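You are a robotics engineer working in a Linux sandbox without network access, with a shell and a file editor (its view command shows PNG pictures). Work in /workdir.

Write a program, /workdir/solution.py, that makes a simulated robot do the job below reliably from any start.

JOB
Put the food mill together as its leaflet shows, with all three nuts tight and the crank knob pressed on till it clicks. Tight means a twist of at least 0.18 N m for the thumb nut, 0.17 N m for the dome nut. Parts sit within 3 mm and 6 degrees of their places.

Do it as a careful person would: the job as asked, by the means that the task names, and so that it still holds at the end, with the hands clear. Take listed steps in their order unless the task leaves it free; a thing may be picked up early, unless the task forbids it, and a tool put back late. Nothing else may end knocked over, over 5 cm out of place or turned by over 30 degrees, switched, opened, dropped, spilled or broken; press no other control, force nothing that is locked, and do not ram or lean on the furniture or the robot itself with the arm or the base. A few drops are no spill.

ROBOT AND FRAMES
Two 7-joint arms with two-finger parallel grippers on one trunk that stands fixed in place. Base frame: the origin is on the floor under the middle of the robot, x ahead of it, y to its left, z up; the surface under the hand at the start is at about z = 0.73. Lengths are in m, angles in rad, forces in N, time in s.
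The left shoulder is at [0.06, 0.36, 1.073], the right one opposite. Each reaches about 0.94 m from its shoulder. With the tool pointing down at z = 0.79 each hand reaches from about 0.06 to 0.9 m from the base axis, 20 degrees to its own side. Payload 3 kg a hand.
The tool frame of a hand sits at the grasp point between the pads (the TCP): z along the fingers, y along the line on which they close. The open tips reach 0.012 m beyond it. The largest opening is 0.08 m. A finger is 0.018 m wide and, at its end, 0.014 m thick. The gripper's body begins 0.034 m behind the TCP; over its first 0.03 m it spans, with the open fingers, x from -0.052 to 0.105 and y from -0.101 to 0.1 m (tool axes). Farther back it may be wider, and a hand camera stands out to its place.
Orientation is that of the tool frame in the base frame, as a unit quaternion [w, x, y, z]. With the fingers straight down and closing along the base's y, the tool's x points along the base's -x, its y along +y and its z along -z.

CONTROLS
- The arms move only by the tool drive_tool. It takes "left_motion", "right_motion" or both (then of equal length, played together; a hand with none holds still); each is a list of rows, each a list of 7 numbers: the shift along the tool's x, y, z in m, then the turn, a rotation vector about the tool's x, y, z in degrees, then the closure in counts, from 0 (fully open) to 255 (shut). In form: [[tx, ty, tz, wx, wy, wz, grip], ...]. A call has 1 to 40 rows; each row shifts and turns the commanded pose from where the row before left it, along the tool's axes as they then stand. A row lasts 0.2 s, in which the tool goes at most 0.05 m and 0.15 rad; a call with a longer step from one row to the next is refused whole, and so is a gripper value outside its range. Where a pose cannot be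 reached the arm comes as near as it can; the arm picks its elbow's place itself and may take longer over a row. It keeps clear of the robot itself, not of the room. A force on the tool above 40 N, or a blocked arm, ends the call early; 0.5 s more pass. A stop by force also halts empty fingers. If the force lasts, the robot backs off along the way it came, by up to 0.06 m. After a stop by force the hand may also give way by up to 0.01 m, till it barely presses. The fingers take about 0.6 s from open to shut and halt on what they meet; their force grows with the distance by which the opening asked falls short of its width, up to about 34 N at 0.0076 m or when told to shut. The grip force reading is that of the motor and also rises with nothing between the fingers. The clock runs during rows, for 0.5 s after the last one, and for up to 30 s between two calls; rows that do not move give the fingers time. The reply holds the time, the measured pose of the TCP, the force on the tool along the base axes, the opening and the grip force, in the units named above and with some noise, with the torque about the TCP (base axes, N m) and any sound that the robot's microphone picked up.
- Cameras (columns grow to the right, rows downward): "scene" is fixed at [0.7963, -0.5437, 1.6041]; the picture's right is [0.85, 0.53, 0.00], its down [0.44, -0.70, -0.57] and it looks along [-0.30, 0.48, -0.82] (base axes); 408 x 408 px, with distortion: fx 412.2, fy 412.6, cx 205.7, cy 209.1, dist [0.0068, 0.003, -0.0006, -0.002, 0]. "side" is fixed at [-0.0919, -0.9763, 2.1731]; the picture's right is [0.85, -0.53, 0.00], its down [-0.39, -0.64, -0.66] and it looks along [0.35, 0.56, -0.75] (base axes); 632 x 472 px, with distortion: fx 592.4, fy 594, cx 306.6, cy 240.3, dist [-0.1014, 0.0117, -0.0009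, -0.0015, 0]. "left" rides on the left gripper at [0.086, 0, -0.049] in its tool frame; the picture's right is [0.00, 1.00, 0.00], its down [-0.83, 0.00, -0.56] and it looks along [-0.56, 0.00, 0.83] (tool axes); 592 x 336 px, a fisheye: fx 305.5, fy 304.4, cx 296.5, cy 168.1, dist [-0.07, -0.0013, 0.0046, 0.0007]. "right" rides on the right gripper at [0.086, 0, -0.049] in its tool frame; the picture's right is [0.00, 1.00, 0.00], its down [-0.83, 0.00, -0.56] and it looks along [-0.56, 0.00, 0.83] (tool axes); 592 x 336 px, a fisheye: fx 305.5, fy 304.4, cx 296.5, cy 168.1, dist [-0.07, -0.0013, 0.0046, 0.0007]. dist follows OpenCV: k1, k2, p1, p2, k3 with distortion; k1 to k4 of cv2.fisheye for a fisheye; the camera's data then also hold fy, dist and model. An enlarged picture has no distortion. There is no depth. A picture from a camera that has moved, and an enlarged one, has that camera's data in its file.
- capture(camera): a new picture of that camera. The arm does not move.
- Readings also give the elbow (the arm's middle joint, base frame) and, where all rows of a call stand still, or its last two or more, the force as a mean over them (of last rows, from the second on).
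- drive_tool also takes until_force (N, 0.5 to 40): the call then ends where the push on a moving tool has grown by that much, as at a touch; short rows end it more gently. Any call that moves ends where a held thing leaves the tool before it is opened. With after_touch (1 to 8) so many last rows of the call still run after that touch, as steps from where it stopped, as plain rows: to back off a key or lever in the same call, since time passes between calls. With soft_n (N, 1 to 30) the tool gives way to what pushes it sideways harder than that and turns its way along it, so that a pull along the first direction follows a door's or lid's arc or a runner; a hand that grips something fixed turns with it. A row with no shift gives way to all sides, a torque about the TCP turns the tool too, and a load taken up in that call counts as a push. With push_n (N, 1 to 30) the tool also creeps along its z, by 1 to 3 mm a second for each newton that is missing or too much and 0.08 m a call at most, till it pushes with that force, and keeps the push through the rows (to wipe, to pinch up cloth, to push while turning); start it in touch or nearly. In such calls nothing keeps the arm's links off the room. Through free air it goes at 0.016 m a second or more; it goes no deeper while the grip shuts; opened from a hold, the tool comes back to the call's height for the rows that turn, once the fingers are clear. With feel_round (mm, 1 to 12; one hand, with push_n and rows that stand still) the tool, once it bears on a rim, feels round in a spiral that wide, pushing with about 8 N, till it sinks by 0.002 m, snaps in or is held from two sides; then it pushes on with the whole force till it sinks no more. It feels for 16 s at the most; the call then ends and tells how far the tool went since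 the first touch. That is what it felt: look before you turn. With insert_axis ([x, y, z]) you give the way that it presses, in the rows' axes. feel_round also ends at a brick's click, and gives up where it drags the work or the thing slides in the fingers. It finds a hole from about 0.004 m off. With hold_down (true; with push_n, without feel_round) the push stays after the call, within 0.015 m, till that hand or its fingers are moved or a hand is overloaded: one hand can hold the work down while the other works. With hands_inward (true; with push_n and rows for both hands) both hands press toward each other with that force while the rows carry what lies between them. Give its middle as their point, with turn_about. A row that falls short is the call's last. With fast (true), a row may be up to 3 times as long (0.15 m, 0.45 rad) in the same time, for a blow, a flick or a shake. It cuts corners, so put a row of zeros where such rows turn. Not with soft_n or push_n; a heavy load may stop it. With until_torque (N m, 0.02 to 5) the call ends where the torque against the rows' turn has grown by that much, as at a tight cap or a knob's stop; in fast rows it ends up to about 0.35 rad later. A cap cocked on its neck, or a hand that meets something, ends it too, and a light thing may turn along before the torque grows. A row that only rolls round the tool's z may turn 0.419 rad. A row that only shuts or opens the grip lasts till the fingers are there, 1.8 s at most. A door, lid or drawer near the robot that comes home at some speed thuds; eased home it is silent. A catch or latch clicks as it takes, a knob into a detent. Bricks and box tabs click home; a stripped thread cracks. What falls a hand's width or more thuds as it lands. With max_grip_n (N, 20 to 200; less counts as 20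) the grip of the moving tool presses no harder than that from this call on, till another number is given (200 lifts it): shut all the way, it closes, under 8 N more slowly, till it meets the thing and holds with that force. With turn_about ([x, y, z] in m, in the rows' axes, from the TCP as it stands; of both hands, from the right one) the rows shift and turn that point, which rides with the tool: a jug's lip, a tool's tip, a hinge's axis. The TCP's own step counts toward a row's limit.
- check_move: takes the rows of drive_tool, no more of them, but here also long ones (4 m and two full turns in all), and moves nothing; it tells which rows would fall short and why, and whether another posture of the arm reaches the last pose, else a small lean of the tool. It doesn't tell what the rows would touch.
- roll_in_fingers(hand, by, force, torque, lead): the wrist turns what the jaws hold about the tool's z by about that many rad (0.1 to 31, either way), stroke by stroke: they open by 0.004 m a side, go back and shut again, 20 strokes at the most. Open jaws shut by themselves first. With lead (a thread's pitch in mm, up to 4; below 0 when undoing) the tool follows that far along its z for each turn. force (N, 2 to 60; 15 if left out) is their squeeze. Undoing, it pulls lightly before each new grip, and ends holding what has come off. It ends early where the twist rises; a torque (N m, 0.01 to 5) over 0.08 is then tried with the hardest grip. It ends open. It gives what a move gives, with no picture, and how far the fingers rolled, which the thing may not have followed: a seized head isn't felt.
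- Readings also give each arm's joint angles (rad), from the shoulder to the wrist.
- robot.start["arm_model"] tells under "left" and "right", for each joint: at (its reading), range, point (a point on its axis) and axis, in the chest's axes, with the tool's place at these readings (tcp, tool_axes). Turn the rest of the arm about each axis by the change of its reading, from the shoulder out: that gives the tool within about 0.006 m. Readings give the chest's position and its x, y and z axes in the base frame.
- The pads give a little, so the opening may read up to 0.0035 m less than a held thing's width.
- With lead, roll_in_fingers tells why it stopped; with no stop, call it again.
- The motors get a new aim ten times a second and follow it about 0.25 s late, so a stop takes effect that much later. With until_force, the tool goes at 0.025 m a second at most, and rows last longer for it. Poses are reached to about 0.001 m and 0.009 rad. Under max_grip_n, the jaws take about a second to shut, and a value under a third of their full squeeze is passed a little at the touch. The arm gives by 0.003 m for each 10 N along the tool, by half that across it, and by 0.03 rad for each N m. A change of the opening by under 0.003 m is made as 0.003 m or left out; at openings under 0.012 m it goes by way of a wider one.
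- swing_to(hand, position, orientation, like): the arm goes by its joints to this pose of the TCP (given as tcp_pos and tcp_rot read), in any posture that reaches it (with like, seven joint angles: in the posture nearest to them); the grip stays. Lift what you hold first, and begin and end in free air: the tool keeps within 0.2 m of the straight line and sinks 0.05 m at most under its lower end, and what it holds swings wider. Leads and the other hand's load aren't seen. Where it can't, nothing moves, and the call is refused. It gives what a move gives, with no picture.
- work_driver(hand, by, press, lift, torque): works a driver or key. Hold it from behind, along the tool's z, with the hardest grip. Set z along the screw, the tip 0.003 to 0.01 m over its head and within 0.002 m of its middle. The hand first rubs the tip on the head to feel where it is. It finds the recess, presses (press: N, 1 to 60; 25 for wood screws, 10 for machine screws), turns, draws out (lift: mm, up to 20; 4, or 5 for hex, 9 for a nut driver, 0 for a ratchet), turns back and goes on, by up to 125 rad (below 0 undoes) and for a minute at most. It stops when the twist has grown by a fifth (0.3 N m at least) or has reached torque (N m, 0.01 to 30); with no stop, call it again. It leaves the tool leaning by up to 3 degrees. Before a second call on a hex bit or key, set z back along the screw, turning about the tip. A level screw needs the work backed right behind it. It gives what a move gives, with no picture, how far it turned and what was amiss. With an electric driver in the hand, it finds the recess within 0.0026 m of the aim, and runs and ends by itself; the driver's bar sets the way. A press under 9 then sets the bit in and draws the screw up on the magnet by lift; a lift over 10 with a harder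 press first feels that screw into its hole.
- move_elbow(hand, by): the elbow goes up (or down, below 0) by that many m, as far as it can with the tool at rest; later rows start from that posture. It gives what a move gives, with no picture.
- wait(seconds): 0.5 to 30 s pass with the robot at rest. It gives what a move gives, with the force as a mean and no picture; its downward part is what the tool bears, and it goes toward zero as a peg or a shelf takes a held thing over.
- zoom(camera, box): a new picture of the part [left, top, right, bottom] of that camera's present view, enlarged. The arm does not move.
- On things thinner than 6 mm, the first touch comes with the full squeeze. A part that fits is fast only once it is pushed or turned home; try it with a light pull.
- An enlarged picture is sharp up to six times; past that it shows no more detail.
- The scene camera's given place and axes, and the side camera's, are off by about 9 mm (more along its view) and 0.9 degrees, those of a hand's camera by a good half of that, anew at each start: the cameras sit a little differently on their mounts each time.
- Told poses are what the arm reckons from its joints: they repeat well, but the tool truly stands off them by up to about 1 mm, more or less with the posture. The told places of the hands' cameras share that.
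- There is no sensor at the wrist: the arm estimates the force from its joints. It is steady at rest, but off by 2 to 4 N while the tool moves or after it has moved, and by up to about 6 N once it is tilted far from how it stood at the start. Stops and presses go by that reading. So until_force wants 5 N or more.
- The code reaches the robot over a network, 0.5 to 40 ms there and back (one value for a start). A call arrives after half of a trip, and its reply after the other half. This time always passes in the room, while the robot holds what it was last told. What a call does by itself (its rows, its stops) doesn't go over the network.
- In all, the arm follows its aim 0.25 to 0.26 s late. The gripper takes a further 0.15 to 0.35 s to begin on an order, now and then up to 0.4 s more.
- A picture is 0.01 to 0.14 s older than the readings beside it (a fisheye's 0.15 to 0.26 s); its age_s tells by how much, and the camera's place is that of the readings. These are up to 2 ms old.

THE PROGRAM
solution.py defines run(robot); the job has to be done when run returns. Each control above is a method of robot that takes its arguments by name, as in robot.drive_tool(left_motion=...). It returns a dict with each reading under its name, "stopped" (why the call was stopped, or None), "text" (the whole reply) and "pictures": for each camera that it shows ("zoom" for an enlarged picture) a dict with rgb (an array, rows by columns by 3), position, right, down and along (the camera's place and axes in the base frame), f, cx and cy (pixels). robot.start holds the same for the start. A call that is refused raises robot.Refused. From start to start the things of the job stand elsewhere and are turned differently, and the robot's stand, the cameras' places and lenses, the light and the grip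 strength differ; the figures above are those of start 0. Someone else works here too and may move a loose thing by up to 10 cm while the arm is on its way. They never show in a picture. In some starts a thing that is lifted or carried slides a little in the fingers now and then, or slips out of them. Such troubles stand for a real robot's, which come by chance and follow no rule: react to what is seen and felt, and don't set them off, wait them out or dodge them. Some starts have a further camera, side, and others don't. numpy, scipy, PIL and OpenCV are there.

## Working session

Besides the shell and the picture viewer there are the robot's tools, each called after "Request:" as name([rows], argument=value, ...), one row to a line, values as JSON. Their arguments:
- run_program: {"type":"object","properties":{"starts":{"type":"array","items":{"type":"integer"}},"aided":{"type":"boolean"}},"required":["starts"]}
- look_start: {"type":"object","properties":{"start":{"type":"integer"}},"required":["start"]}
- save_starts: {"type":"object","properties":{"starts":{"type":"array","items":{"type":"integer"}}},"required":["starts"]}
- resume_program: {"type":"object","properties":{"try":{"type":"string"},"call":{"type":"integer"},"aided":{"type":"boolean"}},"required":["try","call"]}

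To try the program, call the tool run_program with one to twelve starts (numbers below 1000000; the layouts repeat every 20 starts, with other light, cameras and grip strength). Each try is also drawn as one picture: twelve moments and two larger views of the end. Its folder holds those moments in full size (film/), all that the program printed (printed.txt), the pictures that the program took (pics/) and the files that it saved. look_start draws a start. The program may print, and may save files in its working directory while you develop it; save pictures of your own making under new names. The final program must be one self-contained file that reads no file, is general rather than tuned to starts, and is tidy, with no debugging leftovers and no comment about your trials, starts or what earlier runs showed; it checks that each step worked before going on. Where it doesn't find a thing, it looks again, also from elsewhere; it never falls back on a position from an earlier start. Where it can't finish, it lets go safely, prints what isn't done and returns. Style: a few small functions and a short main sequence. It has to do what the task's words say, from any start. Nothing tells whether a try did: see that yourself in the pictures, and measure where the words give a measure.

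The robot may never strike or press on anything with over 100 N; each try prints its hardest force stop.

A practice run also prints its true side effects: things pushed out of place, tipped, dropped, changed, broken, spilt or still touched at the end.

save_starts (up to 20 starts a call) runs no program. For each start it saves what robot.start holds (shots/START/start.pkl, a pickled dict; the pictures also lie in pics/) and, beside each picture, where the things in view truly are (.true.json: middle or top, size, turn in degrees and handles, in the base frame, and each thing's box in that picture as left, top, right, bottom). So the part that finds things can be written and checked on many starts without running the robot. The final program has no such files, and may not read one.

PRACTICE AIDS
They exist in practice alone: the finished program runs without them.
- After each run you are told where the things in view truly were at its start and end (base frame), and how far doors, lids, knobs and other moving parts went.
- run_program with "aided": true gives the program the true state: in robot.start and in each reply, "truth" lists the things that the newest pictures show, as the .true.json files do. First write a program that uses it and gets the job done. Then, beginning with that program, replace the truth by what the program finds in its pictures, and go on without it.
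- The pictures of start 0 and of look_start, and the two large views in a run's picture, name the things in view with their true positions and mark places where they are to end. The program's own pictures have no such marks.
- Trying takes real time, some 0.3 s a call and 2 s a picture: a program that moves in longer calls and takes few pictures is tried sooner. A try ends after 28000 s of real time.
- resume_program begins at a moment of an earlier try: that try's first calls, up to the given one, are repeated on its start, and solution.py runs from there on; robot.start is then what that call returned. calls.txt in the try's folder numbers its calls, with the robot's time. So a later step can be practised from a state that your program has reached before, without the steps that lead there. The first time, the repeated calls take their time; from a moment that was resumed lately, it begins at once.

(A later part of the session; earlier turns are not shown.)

```bash
cd /workdir && wc -l src/*.py dev/hooks.py && cat src/a_geometry.py src/b_parts.py
```

```text
  148 src/a_geometry.py
   94 src/b_parts.py
  154 src/c_vision.py
  194 src/d_hand.py
  115 src/e_survey.py
  171 src/f_bench.py
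  212 src/g_handling.py
  143 src/h_steps.py
   28 dev/hooks.py
 1259 total
"""Assembles the food mill in the order of its leaflet.

Every part is found by fitting the edges of its model to pictures of the hand cameras.
Lengths are in mm, angles in degrees, and poses are 4 x 4 matrices in the base frame.
"""
import itertools
from dataclasses import dataclass
from functools import cached_property

import cv2
import numpy as np
from scipy.spatial import cKDTree
from scipy.spatial.transform import Rotation


class Trouble(Exception):
    """A step did not work."""


# ---------------------------------------------------------------- poses

def shift(x=0.0, y=0.0, z=0.0):
    pose = np.eye(4)
    pose[:3, 3] = x, y, z
    return pose


def turn(x=0.0, y=0.0, z=0.0):
    """The turn by a rotation vector."""
    pose = np.eye(4)
    pose[:3, :3] = Rotation.from_rotvec([x, y, z], degrees=True).as_matrix()
    return pose


def rotvec(pose):
    return Rotation.from_matrix(pose[:3, :3]).as_rotvec(degrees=True)


def placed(pose, place):
    """The same orientation at another place."""
    pose = pose.copy()
    pose[:3, 3] = place
    return pose


def moved(pose, points):
    return np.asarray(points) @ pose[:3, :3].T + pose[:3, 3]


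def apart(pose, other):
    return norm(pose[:3, 3] - other[:3, 3])


def unit(vectors):
    return vectors / (np.linalg.norm(vectors, axis=-1, keepdims=True) + 1e-12)


def angle(a, b):
    return np.degrees(np.arccos(np.clip(np.dot(a, b), -1, 1)))


def tipping(a, b):
    """The least turn from one direction to another."""
    return turn(*unit(np.cross(a, b)) * angle(a, b))


def grid(*axes):
    return np.stack(np.meshgrid(*axes, indexing='ij'), -1).reshape(-1, len(axes)).astype(float)


inv, norm = np.linalg.inv, np.linalg.norm
UP = np.array([0.0, 0.0, 1.0])
DOWN = turn(y=180)


# ---------------------------------------------------------------- models

def sheet(net):
    """The triangles of a net of points."""
    a, b, c, d = net[:-1, :-1], net[1:, :-1], net[1:, 1:], net[:-1, 1:]
    faces = np.concatenate([np.stack(corners, 2).reshape(-1, 3, 3) for corners in ((a, b, c), (a, c, d))])
    return faces[norm(np.cross(faces[:, 1] - faces[:, 0], faces[:, 2] - faces[:, 0]), axis=1) > 1e-6]


def loft(outline, profile, x=0.0, y=0.0):
    """A closed outline, scaled and raised by each (scale, height) of the profile."""
    ring = np.array([*outline, outline[0]], float)
    return sheet(np.array([np.c_[ring * scale + (x, y), np.full(len(ring), z)] for scale, z in profile]))


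def lathe(profile, x=0.0, y=0.0, sides=32):
    around = (np.arange(sides) + 0.5) * 2 * np.pi / sides
    return loft(np.c_[np.cos(around), np.sin(around)] * (1 + 3.3 / sides ** 2), profile, x, y)


def prism(outline, low, high, x=0.0, y=0.0):
    return loft(outline, [(0, low), (1, low), (1, high), (0, high)], x, y)


def block(x0, x1, y0, y1, z0, z1):
    corners = np.array([(-1, -1), (1, -1), (1, 1), (-1, 1)]) * ((x1 - x0) / 2, (y1 - y0) / 2)
    return prism(corners, z0, z1, (x0 + x1) / 2, (y0 + y1) / 2)


class Shape:
    """A model: its triangles, and points along every edge that can show in a picture."""

    def __init__(self, *solids, wires=(), spacing=2.0):
        self.faces = np.concatenate([np.zeros((0, 3, 3)), *solids])
        edges = {(tuple(a), tuple(b)): [] for a, b in wires}
        for face in self.faces.round(5).tolist():
            for a, b, c in (face, face[1:] + face[:1], face[2:] + face[:2]):
                edges.setdefault(tuple(sorted((tuple(a), tuple(b)))), []).append(c)
        rows = []
        for (a, b), tips in edges.items():
            a, b = np.array(a), np.array(b)
            along, length = unit(b - a), norm(b - a)
            wings = np.array((tips * 2)[:2] if tips else [a, a]) - a
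            wings = unit(wings - np.outer(wings @ along, along))
            bend = 180 - angle(*wings)
            count = max(1, round(length / spacing)) * (bend > 1)
            rows += [(a + (b - a) * (i + 0.5) / count, along, wings, bend > 38, length / count) for i in range(count)]
        self.points, self.tangents, self.wings, self.sharp, self.lengths = map(np.array, zip(*rows))
        self.radius = norm(self.points, axis=1).max()

    def edges(self, pose, eye, screens=()):
        """The creases and outlines that the eye sees: points, directions and lengths."""
        local = moved(inv(pose), eye)
        sides = np.einsum('ij,ikj->ik', np.cross(self.tangents, self.points - local), self.wings)
        shown = np.flatnonzero(self.sharp | (sides[:, 0] * sides[:, 1] > 0))
        points = moved(pose, self.points[shown])
        seen = ~hidden(points, eye, np.concatenate([moved(pose, self.faces), *screens]))
        return points[seen], self.tangents[shown[seen]] @ pose[:3, :3].T, self.lengths[shown[seen]]


def hidden(points, eye, faces):
    """Which points lie behind one of the triangles."""
    faces = faces - eye
    planes = np.cross(faces, np.roll(faces, -1, axis=1))
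    volume = np.einsum('ij,ij->i', planes[:, 0], faces[:, 2])
    usable = np.abs(volume) > 1e-3
    a, b, c = (planes[usable] / volume[usable, None, None]).transpose(1, 0, 2)
    rays = points - eye
    rays -= 0.4 * unit(rays)
    u, v, w = rays @ a.T, rays @ b.T, rays @ c.T
    return ((u >= 0) & (v >= 0) & (w >= 0) & (u + v + w > 1)).any(axis=1)


# ---------------------------------------------------------------- the parts of the mill

def pin(radius, low, high, x=0.0, y=0.0):
    return lathe([(radius, low), (radius, high - 1.1), (radius - 1, high), (0, high)], x, y, 16)


def blade(start):
    return sheet(np.array([[moved(turn(z=start + 130.5 * part), point)
                            for point in ((12, 0, -31), (55.9, 0, 29.5 * part - 47.2))]
                           for part in np.linspace(0, 1, 25)]))


def crank_outline():
    corners = [(38.8, 2.6), (-38.5, 5.3), (-38.5, -5.3), (38.8, -2.6)]
    return [moved(shift(*corner) @ turn(z=90 * k + step), (5.6, 0, 0))[:2]
            for k, corner in enumerate(corners) for step in np.linspace(0, 90, 5)]


def leaning(*tilts, step=20):
    """Orientations of a round part with its axis at those tilts."""
    return [turn(z=way) @ turn(y=tilt) for tilt in tilts
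            for way in np.linspace(0, 360, max(1, round(360 / step * np.sin(np.radians(tilt)))), endpoint=False)]


def spun(step, span=360, tilts=((0, 0),)):
    """Orientations of a part that is not round, tilted about its own x and y."""
    return [turn(z=yaw) @ turn(*tilt) for tilt in tilts for yaw in np.arange(0, span, step)]


SQUARE = [(1, 1), (-1, 1), (-1, -1), (1, -1)]
LUGS = [block(-13.3, 13.3, side * 100.6 - 11.9, side * 100.6 + 11.9, 120, 123) for side in (-1, 1)]
STUDS = [pin(2.95, 123, 139, y=side * 100) for side in (-1, 1)]
HOPPER = Shape(lathe([(51.7, 46), (51.7, 48.3), (60.9, 48.3), (88.7, 120), (91.9, 120), (63.3, 46), (51.7, 46)], sides=64),
               block(-178.5, -105.5, -11, 11, 105.4, 115.2), *LUGS, *STUDS, spacing=3)
DISC = Shape(lathe([(0, -2.5), (59.9, -2.5), (59.9, 0), (0, 0)], sides=64),
             lathe([(8.8, 0), (8.8, 15.9), (4.8, 15.9), (3.5, 14.7), (3.5, 2)]))
ROTOR = Shape(blade(0.5), blade(180.5), block(-3.9, 3.9, -3.9, 3.9, 36, 45.9), pin(2.95, 45.9, 55),
              lathe([(0, -50), (3.2, -50), (3.2, -35), (12.3, -35), (12.3, -26.3), (6, -26.3), (6, 36), (0, 36)]))
BAR = Shape(block(-112.7, 112.7, -13.7, 13.7, -5.9, 0),
            *[lathe([(radius, -5.9), (radius, 0)], x) for radius, x in ((3.8, -100), (9.45, 0), (3.8, 100))], spacing=3)
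BUSH = Shape(lathe([(6.4, 7.5), (12.45, 7.5), (12.45, -1), (9, -1), (9, -6.5), (8, -7.5), (6.4, -7.5), (6.4, 7.5)]))
THUMB_NUT = Shape(lathe([(3.3, 7.5), (12.7, 7.5), (12.7, -3.4), (7, -3.4), (7, -7.4), (3.3, -7.4), (3.3, 7.5)]))
CRANK = Shape(prism(crank_outline(), -9.9, 0), loft(SQUARE, [(4.27, -9.9), (4.27, 0)], -33), pin(4, 0, 20, 34.8))
DOME_NUT = Shape(lathe([(3.3, 2), (3.3, -8.5), (12.1, -8.5), (12.1, 2.2), (11.2, 2.3), (9.4, 5.6), (5.6, 7.6), (0, 8.4)]))
KNOB = Shape(lathe([(0, -1), (4.25, -1), (4.25, -21), (10.9, -21), (10.9, -0.5), (13.9, 7.2), (13.8, 16),
                    (12.6, 18.5), (9.4, 20.6), (0, 20.6)]))
TABLE, BOARD = 730.0, 740.0


@dataclass(eq=False)
class Part:
    """A part and how it is handled."""
    name: str
    shape: Shape
    tint: str
    rests: list  # the orientations that it may lie in
    seat: np.ndarray  # its pose in the hopper's frame
    host: 'Part' = None  # the part that it sits on
    holds: list = ()  # where the pads may take it to fit it, and how wide it is there
    entry: float = 0  # how far over its seat it first meets the mill
    proud: float = 1.5  # how far over its seat it may stop when it is set on
    spare_holds: list = ()  # where else they may take it to lay it down anew
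    fold: int = 12  # in how many ways it fits its seat
    skew: int = 0  # how far the hand may lean against it while fitting it
    sweep: int = 180  # the step of yaw in which it is first looked for
    floors: tuple = (TABLE, BOARD + 8)  # the range of heights that its lowest edge may have

    @property
    def round(self):
        return self.fold > 2


def holds(width, x, z, step=15):
    return [(shift(x, 0, z) @ turn(z=way), width) for way in range(0, 360, step)]


TUMBLED = leaning(*range(0, 181, 18))
hopper = Part('hopper', HOPPER, 'grey', spun(4), np.eye(4), fold=1, floors=(TABLE + 46,))
sieve_disc = Part('sieve disc', DISC, 'grey', leaning(0, 8), shift(z=51), hopper, holds(18, 0, 14), 70, skew=20)
paddle_rotor = Part('paddle rotor', ROTOR, 'grey', spun(8, 180, grid((0, -17, 17), (0, -17, 17))),
                    shift(z=102) @ turn(z=90), sieve_disc, holds(12, 0, 22), 15, fold=2, skew=20, sweep=20)
cross_bar = Part('cross bar', BAR, 'red', spun(3, 180), shift(z=129) @ turn(z=90), hopper,
                 holds(28, -30, -0.8, 180) + holds(28, 30, -0.8, 180), 34, fold=2, skew=10, sweep=4)
bearing_bush = Part('bearing bush', BUSH, 'white', TUMBLED, shift(z=130), hopper, holds(25, 0, 4.6), 34)
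thumb_nuts = [Part('thumb nut', THUMB_NUT, 'black', TUMBLED, shift(0, y, 136.5), hopper, holds(25.5, 0, 1.5), 10, 7)
              for y in (100, -100)]
crank_arm = Part('crank arm', CRANK, 'grey', spun(8, 360, grid((0, -20, 20), (0, -14, 14, -28, 28))), shift(33, 0, 148),
                 paddle_rotor, holds(21, -27, -3.5, 180), 19, fold=1, sweep=10,
                 spare_holds=holds(19, -5, -3.5, 180) + holds(18, 15, -3.5, 180) + holds(8, 34.8, 9, 30))
dome_nut = Part('dome nut', DOME_NUT, 'gold', TUMBLED, shift(z=156.5), paddle_rotor, holds(24.5, 0, -2.3), 9, 7)
crank_knob = Part('crank knob', KNOB, 'black', leaning(0, 65, 84, 105, 180, step=15), shift(67.8, 0, 169), crank_arm,
                  holds(28, 0, 11.5), 20, 18.5)
```

```bash
cd /workdir && cat src/c_vision.py src/d_hand.py
```

```text
# ---------------------------------------------------------------- pictures

def sample(image, pixels):
    """The image's values at an array of (column, row) pairs; zero outside."""
    flat = pixels.reshape(-1, 2).astype(np.float32)
    padded = np.resize(flat, (len(flat) // 512 + 1, 512, 2))
    values = cv2.remap(image, padded, None, cv2.INTER_LINEAR)
    return values.reshape(-1, *image.shape[2:])[:len(flat)].reshape(pixels.shape[:-1] + image.shape[2:])


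def edge_field(rgb):
    """For each pixel the edge through it: its doubled angle, with a length from 0 to 1."""
    image = cv2.GaussianBlur(np.sqrt(rgb.astype(np.float32) + 10), (0, 0), 1.0)
    gx, gy = (cv2.Sobel(image, -1, dx, 1 - dx, scale=1 / 8) for dx in (1, 0))
    strength = np.sqrt((gx ** 2 + gy ** 2).sum(2)) + 1e-6
    floor = 0.06 + 2 * np.percentile(strength, 30)
    field = np.dstack([(gx ** 2 - gy ** 2).sum(2), (2 * gx * gy).sum(2)])
    return field / (strength * np.hypot(strength, floor + cv2.GaussianBlur(strength, (0, 0), 2.5)))[..., None]


def tint_mask(rgb, tint):
    """Where the picture has that colour, with the bench top taken as white."""
    balanced = cv2.GaussianBlur(rgb.astype(np.float32), (0, 0), 1) / np.percentile(rgb, 88, axis=(0, 1)) + 0.02
    r, g, b = balanced.transpose(2, 0, 1)
    grey, red, yellow = b > 0.78 * r, g < 0.68 * r, b < 0.63 * g
    masks = {'grey': grey, 'white': grey & (g > 0.5), 'black': grey & (g < 0.5), 'red': red & ~yellow,
             'gold': yellow & ~red, 'wood': ~(grey | red | yellow)}
    return masks[tint].astype(np.float32)


class View:
    """An enlarged picture, the pose of its camera, and what hides things in it."""

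    def __init__(self, picture, camera, screens=()):
        self.rgb, self.camera, self.eye, self.screens = picture['rgb'], camera, camera[:3, 3], list(screens)
        self.focal, self.middle = picture['f'], np.array([picture['cx'], picture['cy']])
        self.fields = {0: edge_field(self.rgb)}

    def pixels(self, points):
        local = (points - self.eye) @ self.camera[:3, :3]
        return local[..., :2] / np.maximum(local[..., 2:], 1) * self.focal + self.middle

    def scale(self, point):
        """Pixels for each mm at that point."""
        return self.focal / max(30, (point - self.eye) @ self.camera[:3, 2])

    @cached_property
    def clear(self):
        """The pixels that the hand and its load leave free."""
        mask = np.pad(np.ones(np.subtract(self.rgb.shape[:2], 2), np.float32), 1)
        faces = np.concatenate(self.screens)
        for face in self.pixels(faces[((faces - self.eye) @ self.camera[:3, 2] > 5).all(1)]):
            cv2.fillConvexPoly(mask, face.astype(np.int32), 0)
        return cv2.erode(mask, np.ones((9, 9)))

    def field(self, blur):
        """The edge field, widened to about so many pixels."""
        level = max(0, round(2 * np.log2(blur / 1.3)))
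        if level not in self.fields:
            width = 2 ** (level / 2)
            wide = cv2.GaussianBlur(self.fields[0], (0, 0), 1.3 * np.sqrt(width ** 2 - 1)) * width
            self.fields[level] = wide / (1 + (wide ** 2).sum(2, keepdims=True) ** 2) ** 0.25
        return self.fields[level]

    def edges(self, shape, pose, screens=()):
        """The shape's edge points in the picture: places, normals in space, doubled angles, weights."""
        points, tangents, lengths = shape.edges(pose, self.eye, [*self.screens, *screens])
        pixels = self.pixels(points)
        inside = ((pixels > 4) & (pixels < np.array(self.rgb.shape[1::-1]) - 5)).all(1)
        across = np.cross(tangents, unit(points - self.eye))
        x, y = unit((across @ self.camera[:3, :3])[:, :2]).T
        found = points, unit(across), np.c_[x * x - y * y, 2 * x * y], lengths * norm(across, axis=1)
        return [values[inside] for values in found]


# ---------------------------------------------------------------- fitting

LEVEL = (0, 0, 0.02, 9, 9, 0)


def nearest_edges(view, points, normals, angles, reach):
    """How far each point is from a picture edge that runs its way, and how clear that edge is."""
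    scale = view.scale(points.mean(0))
    reach = max(reach, 2.5 / scale)
    steps = np.linspace(-reach, reach, 21)
    pixels = view.pixels(points[:, None] + normals[:, None] * steps[:, None])
    profile = np.einsum('ijk,ik->ij', sample(view.field(reach * scale / 6), pixels), angles)
    before, here, after = profile[:, :-2], profile[:, 1:-1], profile[:, 2:]
    peaks = ((here > before) & (here >= after)) * here.clip(0) * np.exp(-(steps[1:-1] / reach) ** 2)
    best = np.arange(len(points)), peaks.argmax(1)
    bias = (before - after)[best] / np.minimum(2 * (before - 2 * here + after)[best], -1e-9)
    offsets = steps[1 + best[1]] + bias.clip(-0.5, 0.5) * reach / 10
    return offsets / reach, reach, (peaks[best] > 0) * ((here[best] - 0.1) / 0.4).clip(0, 1)


def refine(shape, pose, views, reach=3.0, finest=0.3, stiff=(0,) * 6, screens=()):
    """Pulls the shape onto the pictures' edges. Gives its pose and the share of its edges that are there.

    stiff holds the shifts along and the turns about the shape's own axes to their first values.
    Each picture may slip sideways a little, as the pose of its camera is not exact.
    """
    slack = [(50 / norm(view.eye - pose[:3, 3])) ** 2 if len(views) > 1 else 1e3 for view in views]
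    springs = np.diag([*stiff, *np.repeat(slack, 3)])
    strayed = np.zeros(len(springs))
    for reach in [*np.geomspace(reach, finest, 7), finest, finest]:
        rows, matched, total = [], 0, 1e-9
        for view, slip, own in zip(views, strayed[6:].reshape(-1, 3), np.eye(len(views))):
            points, normals, angles, weights = view.edges(shape, shift(*slip) @ pose, screens)
            if len(points):
                offsets, span, clear = nearest_edges(view, points, normals, angles, reach)
                local, arms = normals @ pose[:3, :3], moved(inv(pose), points - slip) / shape.radius
                rows.append(np.c_[local, np.cross(arms, local), np.kron(own, normals),
                                  offsets * span, np.full(len(points), span), clear * weights])
                matched, total = matched + (clear * (abs(offsets) < 0.6)) @ weights, total + weights.sum()
        if matched == 0:
            return pose, 0.0
        rows, step = np.concatenate(rows), 0 * strayed
        slopes, (gaps, spans, trust) = rows[:, :-3], rows[:, -3:].T
        for _ in range(4):
            weights = trust / total / (1 + (3 * (gaps - slopes @ step) / spans) ** 2) * spans.min() / spans
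            step = np.linalg.solve(slopes.T * weights @ slopes + springs + 1e-5 * np.eye(len(step)),
                                   slopes.T * weights @ gaps - springs @ strayed)
        strayed += step
        pose = pose @ shift(*step[:3]) @ turn(*np.degrees(step[3:6] / shape.radius))
    return pose, matched / total


def search(shape, poses, views, offsets, blur, screens=()):
    """Slides each pose over the offsets. Gives the scores and the poses where they fit best, the best first."""
    found = []
    for pose in poses:
        scores, total = np.zeros(len(offsets)), 1e-9
        for view in views:
            points, _, angles, weights = view.edges(shape, pose, screens)
            some = slice(None, None, len(points) // 80 + 1)
            field = view.field(blur * view.scale(pose[:3, 3]))
            values = sample(field, view.pixels(points[some] + offsets[:, None]))
            scores += values.reshape(len(offsets), -1) @ (angles * weights[:, None])[some].ravel()
            total += weights[some].sum()
        found.append((scores.max() / total, shift(*offsets[scores.argmax()]) @ pose))
    return sorted(found, key=lambda pair: -pair[0])


def cube(half, step):
    steps = np.arange(-half, half + 0.01, step)
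    return grid(steps, steps, steps)


def best_fit(shape, poses, views, offsets, tries=6, **options):
    """The best pose among those near the given ones, and the share of its edges that are there."""
    found = search(shape, poses, views, offsets, 1.1, options.get('screens', ()))[:tries]
    return max((refine(shape, pose, views, 2.5, 0.5, **options) for _, pose in found), key=lambda fit: fit[1])


# ---------------------------------------------------------------- the hands

CAMERA = shift(86, 0, -49) @ turn(y=-34.25) @ turn(z=90)
TRAVEL = 955.0
FINGER_EDGES = [((8.86, 9.43, -4.46), (8.71, 9.47, 9.23)), ((8.75, 8.05, -4.70), (-8.40, 7.99, -4.88)),
                ((-8.89, 8.71, -4.45), (-8.46, 0.59, -4.44)), ((7.58, 9.66, 11.91), (6.52, 0.66, 12.52)),
                ((9.17, 8.12, -5.18), (10.44, 17.74, -21.58)), ((-9.04, 8.20, -5.16), (-9.86, 15.02, -17.10)),
                ((8.90, 15.96, -5.18), (10.27, 23.90, -19.07)), ((8.80, 14.29, -4.61), (9.06, 14.00, 9.12)),
                ((-8.62, -0.01, -4.78), (-8.70, -0.06, 1.64))]


def hand_blocks(opening):
    """Boxes round the fingers, the body, the camera and the wrist, in the tool frame."""
    gap = opening / 2
    finger = [(-9, 9, gap, gap + 14.5, -5, 12), (-10.5, 10.5, gap + 8, gap + 21, -13, -5),
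              (-10.5, 10.5, gap + 12, gap + 27, -34, -13)]
    mirrored = [(x0, x1, -y1, -y0, z0, z1) for x0, x1, y0, y1, z0, z1 in finger]
    return np.array(finger + mirrored + [(-21, 21, -101, 101, -105, -34), (-52, -21, -16, 16, -80, -44),
                                         (72, 106, -14, 14, -80, -43), (21, 80, -6, 6, -100, -62),
                                         (-48, 48, -48, 48, -220, -105)])


def tool_pose(place, yaw, pitch=0.0):
    """Fingers down. At yaw 0 the camera is on the robot's side; a positive pitch raises it."""
    return shift(*place) @ turn(z=yaw) @ turn(y=pitch) @ DOWN


def viewpoint(point, yaw, pitch, distance):
    """The tool's pose that puts the point in the middle of the camera's picture."""
    tool = tool_pose((0, 0, 0), yaw, pitch)
    return placed(tool, point - moved(tool @ CAMERA, (0, 0, distance)))


def gaps(tool, opening, points, approach=0):
    """How far each point is from each box of the hand, as it comes along its fingers to that pose."""
    blocks, local = hand_blocks(opening)[:, None], moved(inv(tool), points)
    local = local[(local[:, 2] < 25) & (abs(local[:, :2]) < 120).all(1)]
    return norm(np.maximum(blocks[..., 0::2] - (0, 0, approach) - local, local - blocks[..., 1::2]).clip(0), axis=2)


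class Hand:
    """One arm with its gripper and its camera."""

    def __init__(self, robot, side):
        self.robot, self.side, self.grip, self.mount = robot, side, 0, CAMERA
        self.sign = 1 if side == 'left' else -1
        self.shoulder = np.array([60, 360 * self.sign, 1073])
        self.home = tool_pose((330, 500 * self.sign, 1100), 0)
        self.load, self.heard = None, ''
        self.read(robot.start)

    def read(self, reply):
        w, *xyz = reply[self.side + '_tcp_rot']
        self.pose = shift(*np.multiply(reply[self.side + '_tcp_pos'], 1000))
        self.pose[:3, :3] = Rotation.from_quat([*xyz, w]).as_matrix()
        self.opening, self.stopped = reply[self.side + '_opening'] * 1000, reply.get('stopped')
        self.heard += str(reply.get('heard', ''))
        return reply

    def yaw_and_lean(self, pose):
        """A tool's orientation as a yaw within the wrist's range, followed by a lean."""
        lean, least = rotvec(tipping(-UP, pose[:3, 2])), -180 - 65 * self.sign
        return (rotvec(turn(*-lean) @ pose @ DOWN)[2] - least) % 360 + least, lean

    def rows(self, poses, stride, sweep):
        """The rows of drive_tool that lead through the poses."""
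        path = [self.pose]
        for start, goal in zip([self.pose, *poses], poses):
            (yaw0, lean0), (yaw1, lean1) = self.yaw_and_lean(start), self.yaw_and_lean(goal)
            way = goal[:3, 3] - start[:3, 3]
            if abs(yaw1 - yaw0) > 350:
                yaw1 -= 360 * np.sign(yaw1 - yaw0)
            count = int(max(norm(way) / stride, (abs(yaw1 - yaw0) + norm(lean1 - lean0)) / sweep)) + 1
            for part in np.arange(1, count + 1) / count:
                path.append(shift(*start[:3, 3] + part * way) @ turn(*lean0 + part * (lean1 - lean0))
                            @ turn(z=yaw0 + part * (yaw1 - yaw0)) @ DOWN)
        steps = [inv(a) @ b for a, b in zip(path, path[1:])]
        return [[*(step[:3, 3] / 1000).tolist(), *rotvec(step).tolist(), self.grip] for step in steps]

    def still(self, count):
        return [[0, 0, 0, 0, 0, 0, self.grip]] * count

    def drive(self, rows, **guards):
        for first in range(0, len(rows), 40):
            self.read(self.robot.drive_tool(**{self.side + '_motion': rows[first:first + 40]}, **guards))
            if self.stopped:
                note('stopped', self.side, self.pose, self.stopped[:90])
                return

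    def move(self, *poses, stride=35.0, **guards):
        self.drive(self.rows(poses, stride, 8) + self.still(3), **guards)

    def feel(self, goal):
        """Moves slowly, and stops at a touch."""
        self.move(goal, stride=2, until_force=7)

    def push(self, way, force, **options):
        self.drive(self.still(4), push_n=force, insert_axis=(way @ self.pose[:3, :3]).tolist(), **options)

    def open(self, width):
        self.grip = int(np.clip(255 * (1 - width / 80), 0, 255))
        self.drive(self.still(1))

    def roll(self, by, torque):
        """Screws a nut down by that many rad. Tells how far the fingers went."""
        reply = self.read(self.robot.roll_in_fingers(hand=self.side, by=by, force=15, torque=torque, lead=1))
        self.grip = int(255 * (1 - self.opening / 80))
        return reply['fingers rolled']

    def route(self, *goals, height=TRAVEL):
        """The way through the goals: each time up, across at the height or above, and down."""
        poses = []
        for start, goal in zip([self.pose, *goals], goals):
            poses += [shift(z=max(0, height - pose[2, 3])) @ pose for pose in (start, goal)] + [goal]
        return poses

    def travel(self, goal):
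        hang = max(0, moved(self.load.held, self.load.part.shape.points)[:, 2].max() - 40) if self.load else 0
        self.move(*self.route(goal, height=TRAVEL + hang))
        if not self.stopped and apart(self.pose, goal) > 5:
            self.move(goal)
        if self.stopped or apart(self.pose, goal) > 5:
            note('travel', self.side, self.pose, goal)
            raise Trouble(f'the {self.side} hand did not get where it was sent')

    def park(self):
        if apart(self.pose, self.home) > 20:
            self.travel(self.home)

    def stretch(self, pose):
        """How far the wrist is from the shoulder with the tool at that pose."""
        x, y, z = (self.shoulder - pose[:3, 3]) @ pose[:3, :3]
        return np.hypot(np.hypot(x, y) - 88, z + 210)

    def bearing(self, pose):
        x, y, _ = pose[:3, 3] - self.shoulder
        return np.degrees(np.arctan2(y, x))

    def reaches(self, *goals):
        if max(map(self.stretch, goals)) > 712:
            return False
        rows = self.rows(self.route(*goals), 400, 90)
        return 'would fall short' not in self.robot.check_move(**{self.side + '_motion': rows})['text']

    def awkward(self, tool):
        """A cost for poses near the ends of the arm's reach and of its wrist's range."""
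        yaw = (self.bearing(tool) - self.yaw_and_lean(tool)[0]) * self.sign
        return abs(yaw - 10) / 40 + max(0, abs(yaw - 45) - 125) / 4 + max(0, self.stretch(tool) - 685) ** 2 / 50

    def crowding(self, tool, opening, obstacles):
        """A cost for all that the hand and the wrist come too near to, at that pose and on the way in."""
        margins = np.array([3] * 6 + [10] * 5)[:, None]
        cost = ((1 - gaps(tool, opening, obstacles, 50) / margins).clip(0) ** 2).max(0).sum()
        backward = moved(tipping(-UP, tool[:3, 2]) @ turn(z=self.bearing(tool)), (-88, 0, 0))
        wrist = moved(tool, (0, 0, -210)) + backward
        corners = moved(tool, np.concatenate([grid(*box.reshape(3, 2)) for box in hand_blocks(opening)[6:]]))
        low = min(corners[:, 2].min(), wrist[2] - 65)
        return cost + (1 - norm(obstacles - wrist, axis=1) / 80).clip(0).sum() + 10 * max(0, TABLE + 5 - low)

    def zoom(self, column, row, half):
        half = int(np.clip(half, 45, 168))
        left = int(np.clip(column - half, 0, 592 - 2 * half))
        top = int(np.clip(row - half, 0, 336 - 2 * half))
        reply = self.robot.zoom(camera=self.side, box=[left, top, left + 2 * half, top + 2 * half])
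        picture = reply['pictures']['zoom']
        left, _, right = np.linalg.svd(np.transpose([picture['right'], picture['down'], picture['along']]))
        self.pose[:3, :3] = left @ right @ CAMERA[:3, :3].T
        return picture

    def look(self, point, radius):
        """An enlarged picture of what lies within the radius of the point."""
        local = moved(inv(self.pose @ self.mount), point)
        off = np.arctan2(norm(local[:2]), local[2])
        column, row = (296, 168) + 305 * off * (1 - 0.07 * off ** 2) * unit(local[:2])
        picture = self.zoom(column, row, 320 * np.arctan(radius / norm(local)))
        fingers = [block(*box + np.tile((-0.6, 0.6), 3)) for box in hand_blocks(self.opening)[:7]]
        screens = [moved(self.pose, np.concatenate(fingers))]
        if self.load and norm(point - self.pose[:3, 3]) > 40:
            screens.append(moved(self.pose @ self.load.held, self.load.part.shape.faces))
        return View(picture, self.pose @ self.mount, screens)

    def calibrate(self):
        """Finds how the camera sits on its mount, from the edges of the open fingers."""
        finger = np.array(FINGER_EDGES) + (0, self.opening / 2, 0)
        fingers = Shape(wires=[*finger, *finger * (1, -1, 1)], spacing=0.7)
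        views = [View(self.zoom(296 + side * 145, 281, 55), CAMERA) for side in (-1, 1)]
        steps = np.arange(-14, 14.1, 1.5)
        guesses = [search(fingers, [np.eye(4)], views, grid(steps, steps, steps), blur)[0][1] for blur in (0.5, 0.8, 1.2)]
        pose, share = max((refine(fingers, guess, views, 1.5, 0.15, (1e-7,) * 6) for guess in guesses),
                          key=lambda fit: fit[1])
        self.mount = inv(pose) @ CAMERA
        return share
```

```bash
cd /workdir && cat src/e_survey.py src/f_bench.py
```

```text
# ---------------------------------------------------------------- the survey of the bench

CORNER, CELL, CELLS = np.array([200, -480]), 2.0, (380, 520)
HEIGHTS = np.r_[728:790:3, 791:1005:5]


def from_plan(view, z):
    """The homography from the bench's plan at height z to the picture."""
    lens = np.array([[view.focal, 0, view.middle[0]], [0, view.focal, view.middle[1]], [0, 0, 1]])
    return lens @ view.camera[:3, :3].T @ np.c_[(0, CELL, 0), (CELL, 0, 0), (*CORNER, z) - view.eye]


def point_cloud(views):
    """The places where the pictures agree on a pattern, better than anywhere else along their rays."""
    layers = []
    for view in views:
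        grey = cv2.GaussianBlur(np.log(view.rgb.mean(2, dtype=np.float32) + 15), (0, 0), 1.2)
        detail = grey - cv2.GaussianBlur(grey, (0, 0), 3.5)
        detail /= np.sqrt(cv2.GaussianBlur(detail ** 2, (0, 0), 3) + 0.015 ** 2)
        layers.append(np.dstack([detail, detail ** 2, np.ones_like(detail)]) * view.clear[..., None])
    scores = []
    for z in HEIGHTS:
        total, squares, count = cv2.split(sum(
            cv2.warpPerspective(layer, from_plan(view, z), CELLS[::-1], flags=cv2.INTER_LINEAR | cv2.WARP_INVERSE_MAP)
            for view, layer in zip(views, layers)))
        scores.append(cv2.GaussianBlur((total ** 2 - squares) / np.maximum(count * (count - 1), 12), (0, 0), 1.5))
    scores = np.array(scores)
    k, i, j = np.nonzero(scores > 0.25)
    points = np.c_[CORNER + CELL * np.c_[i, j], HEIGHTS[k]]
    rivals = np.array([sample(np.max([cv2.warpPerspective(score, from_plan(view, z), view.rgb.shape[1::-1])
                                      for score, z in zip(scores, HEIGHTS)], 0), view.pixels(points)) for view in views])
    return points[((rivals > 0) & (scores[k, i, j] > 0.9 * rivals)).sum(0) >= 0.75 * (rivals > 0).sum(0)]


def votes(views, masks, points):
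    """For each point the share of the pictures showing it in which it falls on the mask."""
    found, shown = sum(sample(np.dstack([mask * view.clear, view.clear]), view.pixels(points))
                       for view, mask in zip(views, masks)).T
    return found / np.maximum(shown, 3.5)


def rests_like(part, pose):
    """The poses that the part may have if it lies about there, either way round."""
    return [placed(rest, pose[:3, 3]) for rest in part.rests if part.round
            or abs(unit(rest[:2, 0]) @ unit(pose[:2, 0])) > np.cos(np.radians(part.sweep + 3))]


def likely_places(part, views, step):
    """The places on the bench where the pictures have the part's colour and some edges."""
    lows = [moved(rest, part.shape.points)[:, 2].min() for rest in part.rests]
    heights = np.arange(min(part.floors) - max(lows), max(part.floors) - min(lows) + 5, 9)
    places = grid(np.arange(210, 830, step), np.arange(-440, 500, step), heights)
    if part is hopper:
        return places
    masks = [(cv2.blur(tint_mask(view.rgb, part.tint), (19, 19)) > 0.3)
             & (cv2.blur(norm(view.field(1), axis=2), (23, 23)) > 0.06) for view in views]
    return places[votes(views, masks, places) > 0.6]


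def facing(views, place):
    """The pictures that show the place best."""
    around = place + grid((-50, 0, 50), (-50, 0, 50), (0,))
    return sorted(views, key=lambda view: norm(view.eye - place) / 100 - sample(view.clear, view.pixels(around)).sum())[:5]


def tint_share(part, pose, views):
    """How much of the part's outline is filled with its colour."""
    points = moved(pose, part.shape.points[::7] * 0.8)
    return votes(views, [tint_mask(view.rgb, part.tint) for view in views], points).mean()


def plausible(part, pose, views):
    """How well the part at that pose agrees with the pictures' colours and with lying on the bench."""
    if part is hopper:
        return 1
    tinted = votes(views, [tint_mask(view.rgb, part.tint) for view in views], moved(pose, part.shape.points[::7] * 0.8))
    low = moved(pose, part.shape.points)[:, 2].min()
    return min(1, 0.3 + tinted.mean()) * np.interp(low, (716, 724, 752, 766), (0.5, 1, 1, 0.5))


def sightings(part, views, emptied=()):
    """The poses at which the survey may show the part, the likeliest first."""
    step = 3.5 + part.shape.radius / 25
    places = likely_places(part, views, step)
    sketches = leaning(0, 50, 90, 180, step=60) if part.round else spun(part.sweep, 180)
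    tiles, rough = places[:, :2] // 110, []
    for tile in np.unique(tiles, axis=0):
        some = places[(tiles == tile).all(1)]
        middle = some.mean(0)
        rough += search(part.shape, [placed(pose, middle) for pose in sketches], facing(views, middle),
                        some - middle, 0.5 * step)
    found = []
    for pose in distinct(rough, emptied)[:10 if part.shape.radius < 30 else 3]:
        pose, share = best_fit(part.shape, rests_like(part, pose), facing(views, pose[:3, 3]),
                               cube(1.5 * step, step / 2), 3)
        found.append((share * plausible(part, pose, views), pose))
    note('sightings', part.name, [(round(s, 2), *p[:3, 3].round().astype(int).tolist()) for s, p in sorted(found, key=lambda f: -f[0])[:4]])
    return distinct(found, emptied)


def distinct(scored, taken):
    """The best of the scored poses at each place that is not taken."""
    poses = []
    for _, pose in sorted(scored, key=lambda pair: -pair[0]):
        if all(norm(pose[:2, 3] - other[:2, 3]) > 17 for other in [*poses, *taken]):
            poses.append(pose)
    return poses


def columns(points):
    """The points, thinned out, and the space under them."""
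    points = np.concatenate([points[points[:, 2] - drop > BOARD * (drop > 0)] - (0, 0, drop) for drop in range(0, 260, 14)])
    return points[np.unique(points // (4, 4, 4), axis=0, return_index=True)[1]]


# ---------------------------------------------------------------- what the robot knows

class Bench:
    """The two hands, the latest survey, and the mill with the parts that are on it."""

    def __init__(self, robot):
        self.hands = self.right, self.left = Hand(robot, 'right'), Hand(robot, 'left')
        self.mill, self.fitted = None, {hopper: np.eye(4)}

    def use(self, hand):
        """Gets the other hand out of the way."""
        (self.left if hand is self.right else self.right).park()
        return hand

    def survey(self):
        """Looks at the whole bench from all round, for the boards and for all that stands up."""
        self.views, self.emptied = [], []
        for hand in sorted(self.hands, key=lambda hand: hand.side):
            middle = np.array([550, 65 + 165 * self.use(hand).sign, TABLE])
            if not hand.load:
                hand.open(80)
            for yaw in (215, 145, 75, 5, -65):
                hand.move(*hand.route(viewpoint(middle, -hand.sign * yaw, 10, 520)))
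                self.views.append(hand.look(middle, 1000))
        floor = grid(np.arange(210, 830, 4), np.arange(-440, 560, 4), (BOARD,))
        self.boards = floor[votes(self.views, [tint_mask(view.rgb, 'wood') for view in self.views], floor) > 0.7]
        cloud = point_cloud(self.views)
        on_board = cKDTree(self.boards[:, :2]).query(cloud[:, :2])[0] < 6
        self.things = cloud[cloud[:, 2] > np.where(on_board, BOARD, TABLE) + 5.5]
        dump('ring', self.views)

    def forget(self, part, pose):
        """Notes that the part no longer lies there."""
        self.things = self.without(part, pose)
        self.emptied.append(pose)

    def without(self, part, pose):
        return self.things[cKDTree(moved(pose, part.shape.points)).query(self.things)[0] > 7]

    def obstacles(self, place, part=None, pose=None):
        """Points on all things near the place, except on the part at that pose."""
        points = self.without(part, pose) if part else self.things
        if self.mill is not None:
            local = moved(inv(self.mill), points)
            points = np.concatenate([points[norm(local[:, :2], axis=1) > 118], self.mill_points(part)])
        points = np.concatenate([columns(points[norm(points[:, :2] - place[:2], axis=1) < 330]), self.boards])
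        return points[norm(points[:, :2] - place[:2], axis=1) < 330]

    def mill_points(self, but=None):
        return np.concatenate([moved(self.mill @ pose, part.shape.points)
                               for part, pose in self.fitted.items() if part is not but])

    def screens(self, but=None):
        return [moved(self.mill @ pose, part.shape.faces) for part, pose in self.fitted.items() if part is not but]

    def seat(self, part):
        """Where the part belongs, as its host now stands."""
        return self.mill @ self.fitted[part.host] @ inv(part.host.seat) @ part.seat


# ---------------------------------------------------------------- looking closely

def two_views(bench, hand, pose, radius, *details):
    """Pictures of the place from two sides, each followed by those of the details (place and radius)."""
    place, obstacles = pose[:3, 3], bench.obstacles(pose[:3, 3])
    options = []
    for yaw, further in grid(hand.bearing(pose) + np.arange(-135, 181, 45), (0, 90)):
        tool = viewpoint(place, yaw, 5, (330 if radius > 45 else 210) + further)
        options.append((hand.awkward(tool) + hand.crowding(shift(z=-20) @ tool, 80, obstacles) + further / 15, tool))
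    views, sides = [], []
    for cost, tool in sorted(options, key=lambda option: option[0]):
        if cost < 40 and all(angle(tool[:3, 1], side) > 60 for side in sides) and bench.use(hand).reaches(tool):
            hand.travel(tool)
            views += [hand.look(*detail) for detail in [(place, radius), *details]]
            sides.append(tool[:3, 1])
            if len(sides) == 2:
                return views
    raise Trouble('the camera cannot get a good view')


def inspect(bench, part, guess):
    """Measures how a loose part lies near the guess. Gives its pose, the share of its edges seen, and the pictures."""
    hand = bench.right if bench.right.stretch(placed(DOWN, guess[:3, 3])) < 700 else bench.left
    views = two_views(bench, hand, guess, part.shape.radius + 20)
    screens = bench.screens(part) if apart(guess, bench.mill) < 220 else ()
    poses = [guess, *rests_like(part, guess)]
    rough = search(part.shape, poses[::5], views, cube(15, 3), 2.5, screens)[0][1]
    pose, share = best_fit(part.shape, [placed(pose, rough[:3, 3]) for pose in poses], views, cube(4.5, 1.5),
                           screens=screens)
    if part.round:
        x, y, z = pose[:3, 2]
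        pose = placed(turn(z=np.degrees(np.arctan2(y, x))) @ turn(y=angle(UP, (x, y, z))), pose[:3, 3])
    note('inspect', part.name, pose, share, views, part.shape, 'tilt', angle(UP, pose[:3, 2]))
    return pose, share, views


def locate(bench, part, last_seen):
    """Finds a loose part: where it was last seen, else where the survey shows it, else by a new survey."""
    def guesses():
        if last_seen is not None:
            yield last_seen
        else:
            yield from sightings(part, bench.views, bench.emptied)[:1]
        bench.survey()
        yield from sightings(part, bench.views)[:5]

    for guess in guesses():
        with suppress(Trouble):
            pose, share, views = inspect(bench, part, guess)
            if share > 0.6 and plausible(part, pose, views * 2) > 0.5:
                return pose, views
    raise Trouble(f'the {part.name} is nowhere to be seen')


def look_at_mill(bench, *parts):
    """Measures the hopper and those parts on it. Tells for each how far it is off its seat, if it is there."""
    for attempt in range(3):
        if attempt:
            bench.survey()
        if attempt or bench.mill is None:
            bench.mill = sightings(hopper, bench.views)[0]
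        details = [(bench.seat(part)[:3, 3], 45) for part in parts[:1] if part.shape.radius < 50]
        views = two_views(bench, bench.right, bench.mill @ shift(-10, 0, 120), 140, *details)
        level = tipping(bench.mill[:3, 2], UP) @ bench.mill
        poses = [placed(level, (*bench.mill[:2, 3], TABLE)) @ turn(z=yaw) for yaw in range(-12, 13, 2)]
        steps, wide = np.arange(-18, 19, 2), views[::1 + len(details)]
        bench.mill = search(HOPPER, poses, wide, grid(steps, steps, (0,)), 1.5)[0][1]
        bench.mill, share = refine(HOPPER, bench.mill, wide, 2.5, 0.5, LEVEL, bench.screens(hopper))
        note('mill', bench.mill, share, wide, HOPPER)
        if share > 0.45:
            return [measure(bench, part, views) for part in parts[::-1] if part is not hopper][::-1]
    raise Trouble('the hopper is nowhere to be seen')


def measure(bench, part, views):
    """Fits a part on the mill. Gives how far it is off its seat, in the seat's axes, or None if it isn't there."""
    seat = bench.seat(part)
    yaws = [0] if part.round else np.arange(-180, 180, 4 * part.fold) / part.fold
    poses = [seat @ inv(part.seat) @ turn(z=yaw) @ part.seat for yaw in yaws]
    offsets = grid(np.arange(-3, 4, 1.5), np.arange(-3, 4, 1.5), np.arange(-4.5, part.proud + 7, 1.5))
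    pose, share = best_fit(part.shape, poses, views, offsets, 3, screens=bench.screens(part))
    if part.round:
        pose = placed(tipping(seat[:3, 2], pose[:3, 2]) @ seat, pose[:3, 3])
    hold = part.holds[0][0]
    off = moved(inv(seat), (pose @ hold)[:3, 3]) - hold[:3, 3]
    note('measure', part.name, pose, share, views, part.shape, off, inv(seat) @ pose)
    if share < 0.45 or angle(seat[:3, 2], pose[:3, 2]) > 12:
        return None
    if part in bench.fitted:
        bench.fitted[part] = inv(bench.mill) @ pose
    return off


def in_hand(hand):
    """Measures anew how the load lies in the fingers."""
    part, held = hand.load.part, hand.load.held
    view = hand.look(moved(hand.pose, (10, 0, 18)), min(part.shape.radius + 12, 70))
    hand.drive(hand.still(1))
    if abs(hand.opening - hand.load.width) > 4.5:
        raise Trouble(f'the {part.name} has slipped out of the fingers')
    poses = [hand.pose @ shift(z=7.5) @ turn(y=pitch) @ shift(z=-7.5) @ held for pitch in range(-24, 25, 6)]
    offsets = grid(np.arange(-8, 8.1), [-1, 0, 1], np.arange(-4, 12.1)) @ hand.pose[:3, :3].T
    pose, share = best_fit(part.shape, poses, [view], offsets, 3)
    if part.round:
        pose = placed(tipping((hand.pose @ held)[:3, 2], pose[:3, 2]) @ hand.pose @ held, pose[:3, 3])
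    note('in hand', part.name, pose, share, [view], part.shape, inv(hand.pose) @ pose @ inv(held), hand.opening)
    if share < 0.45:
        raise Trouble(f'the {part.name} cannot be made out in the fingers')
    hand.load.held = inv(hand.pose) @ pose
```

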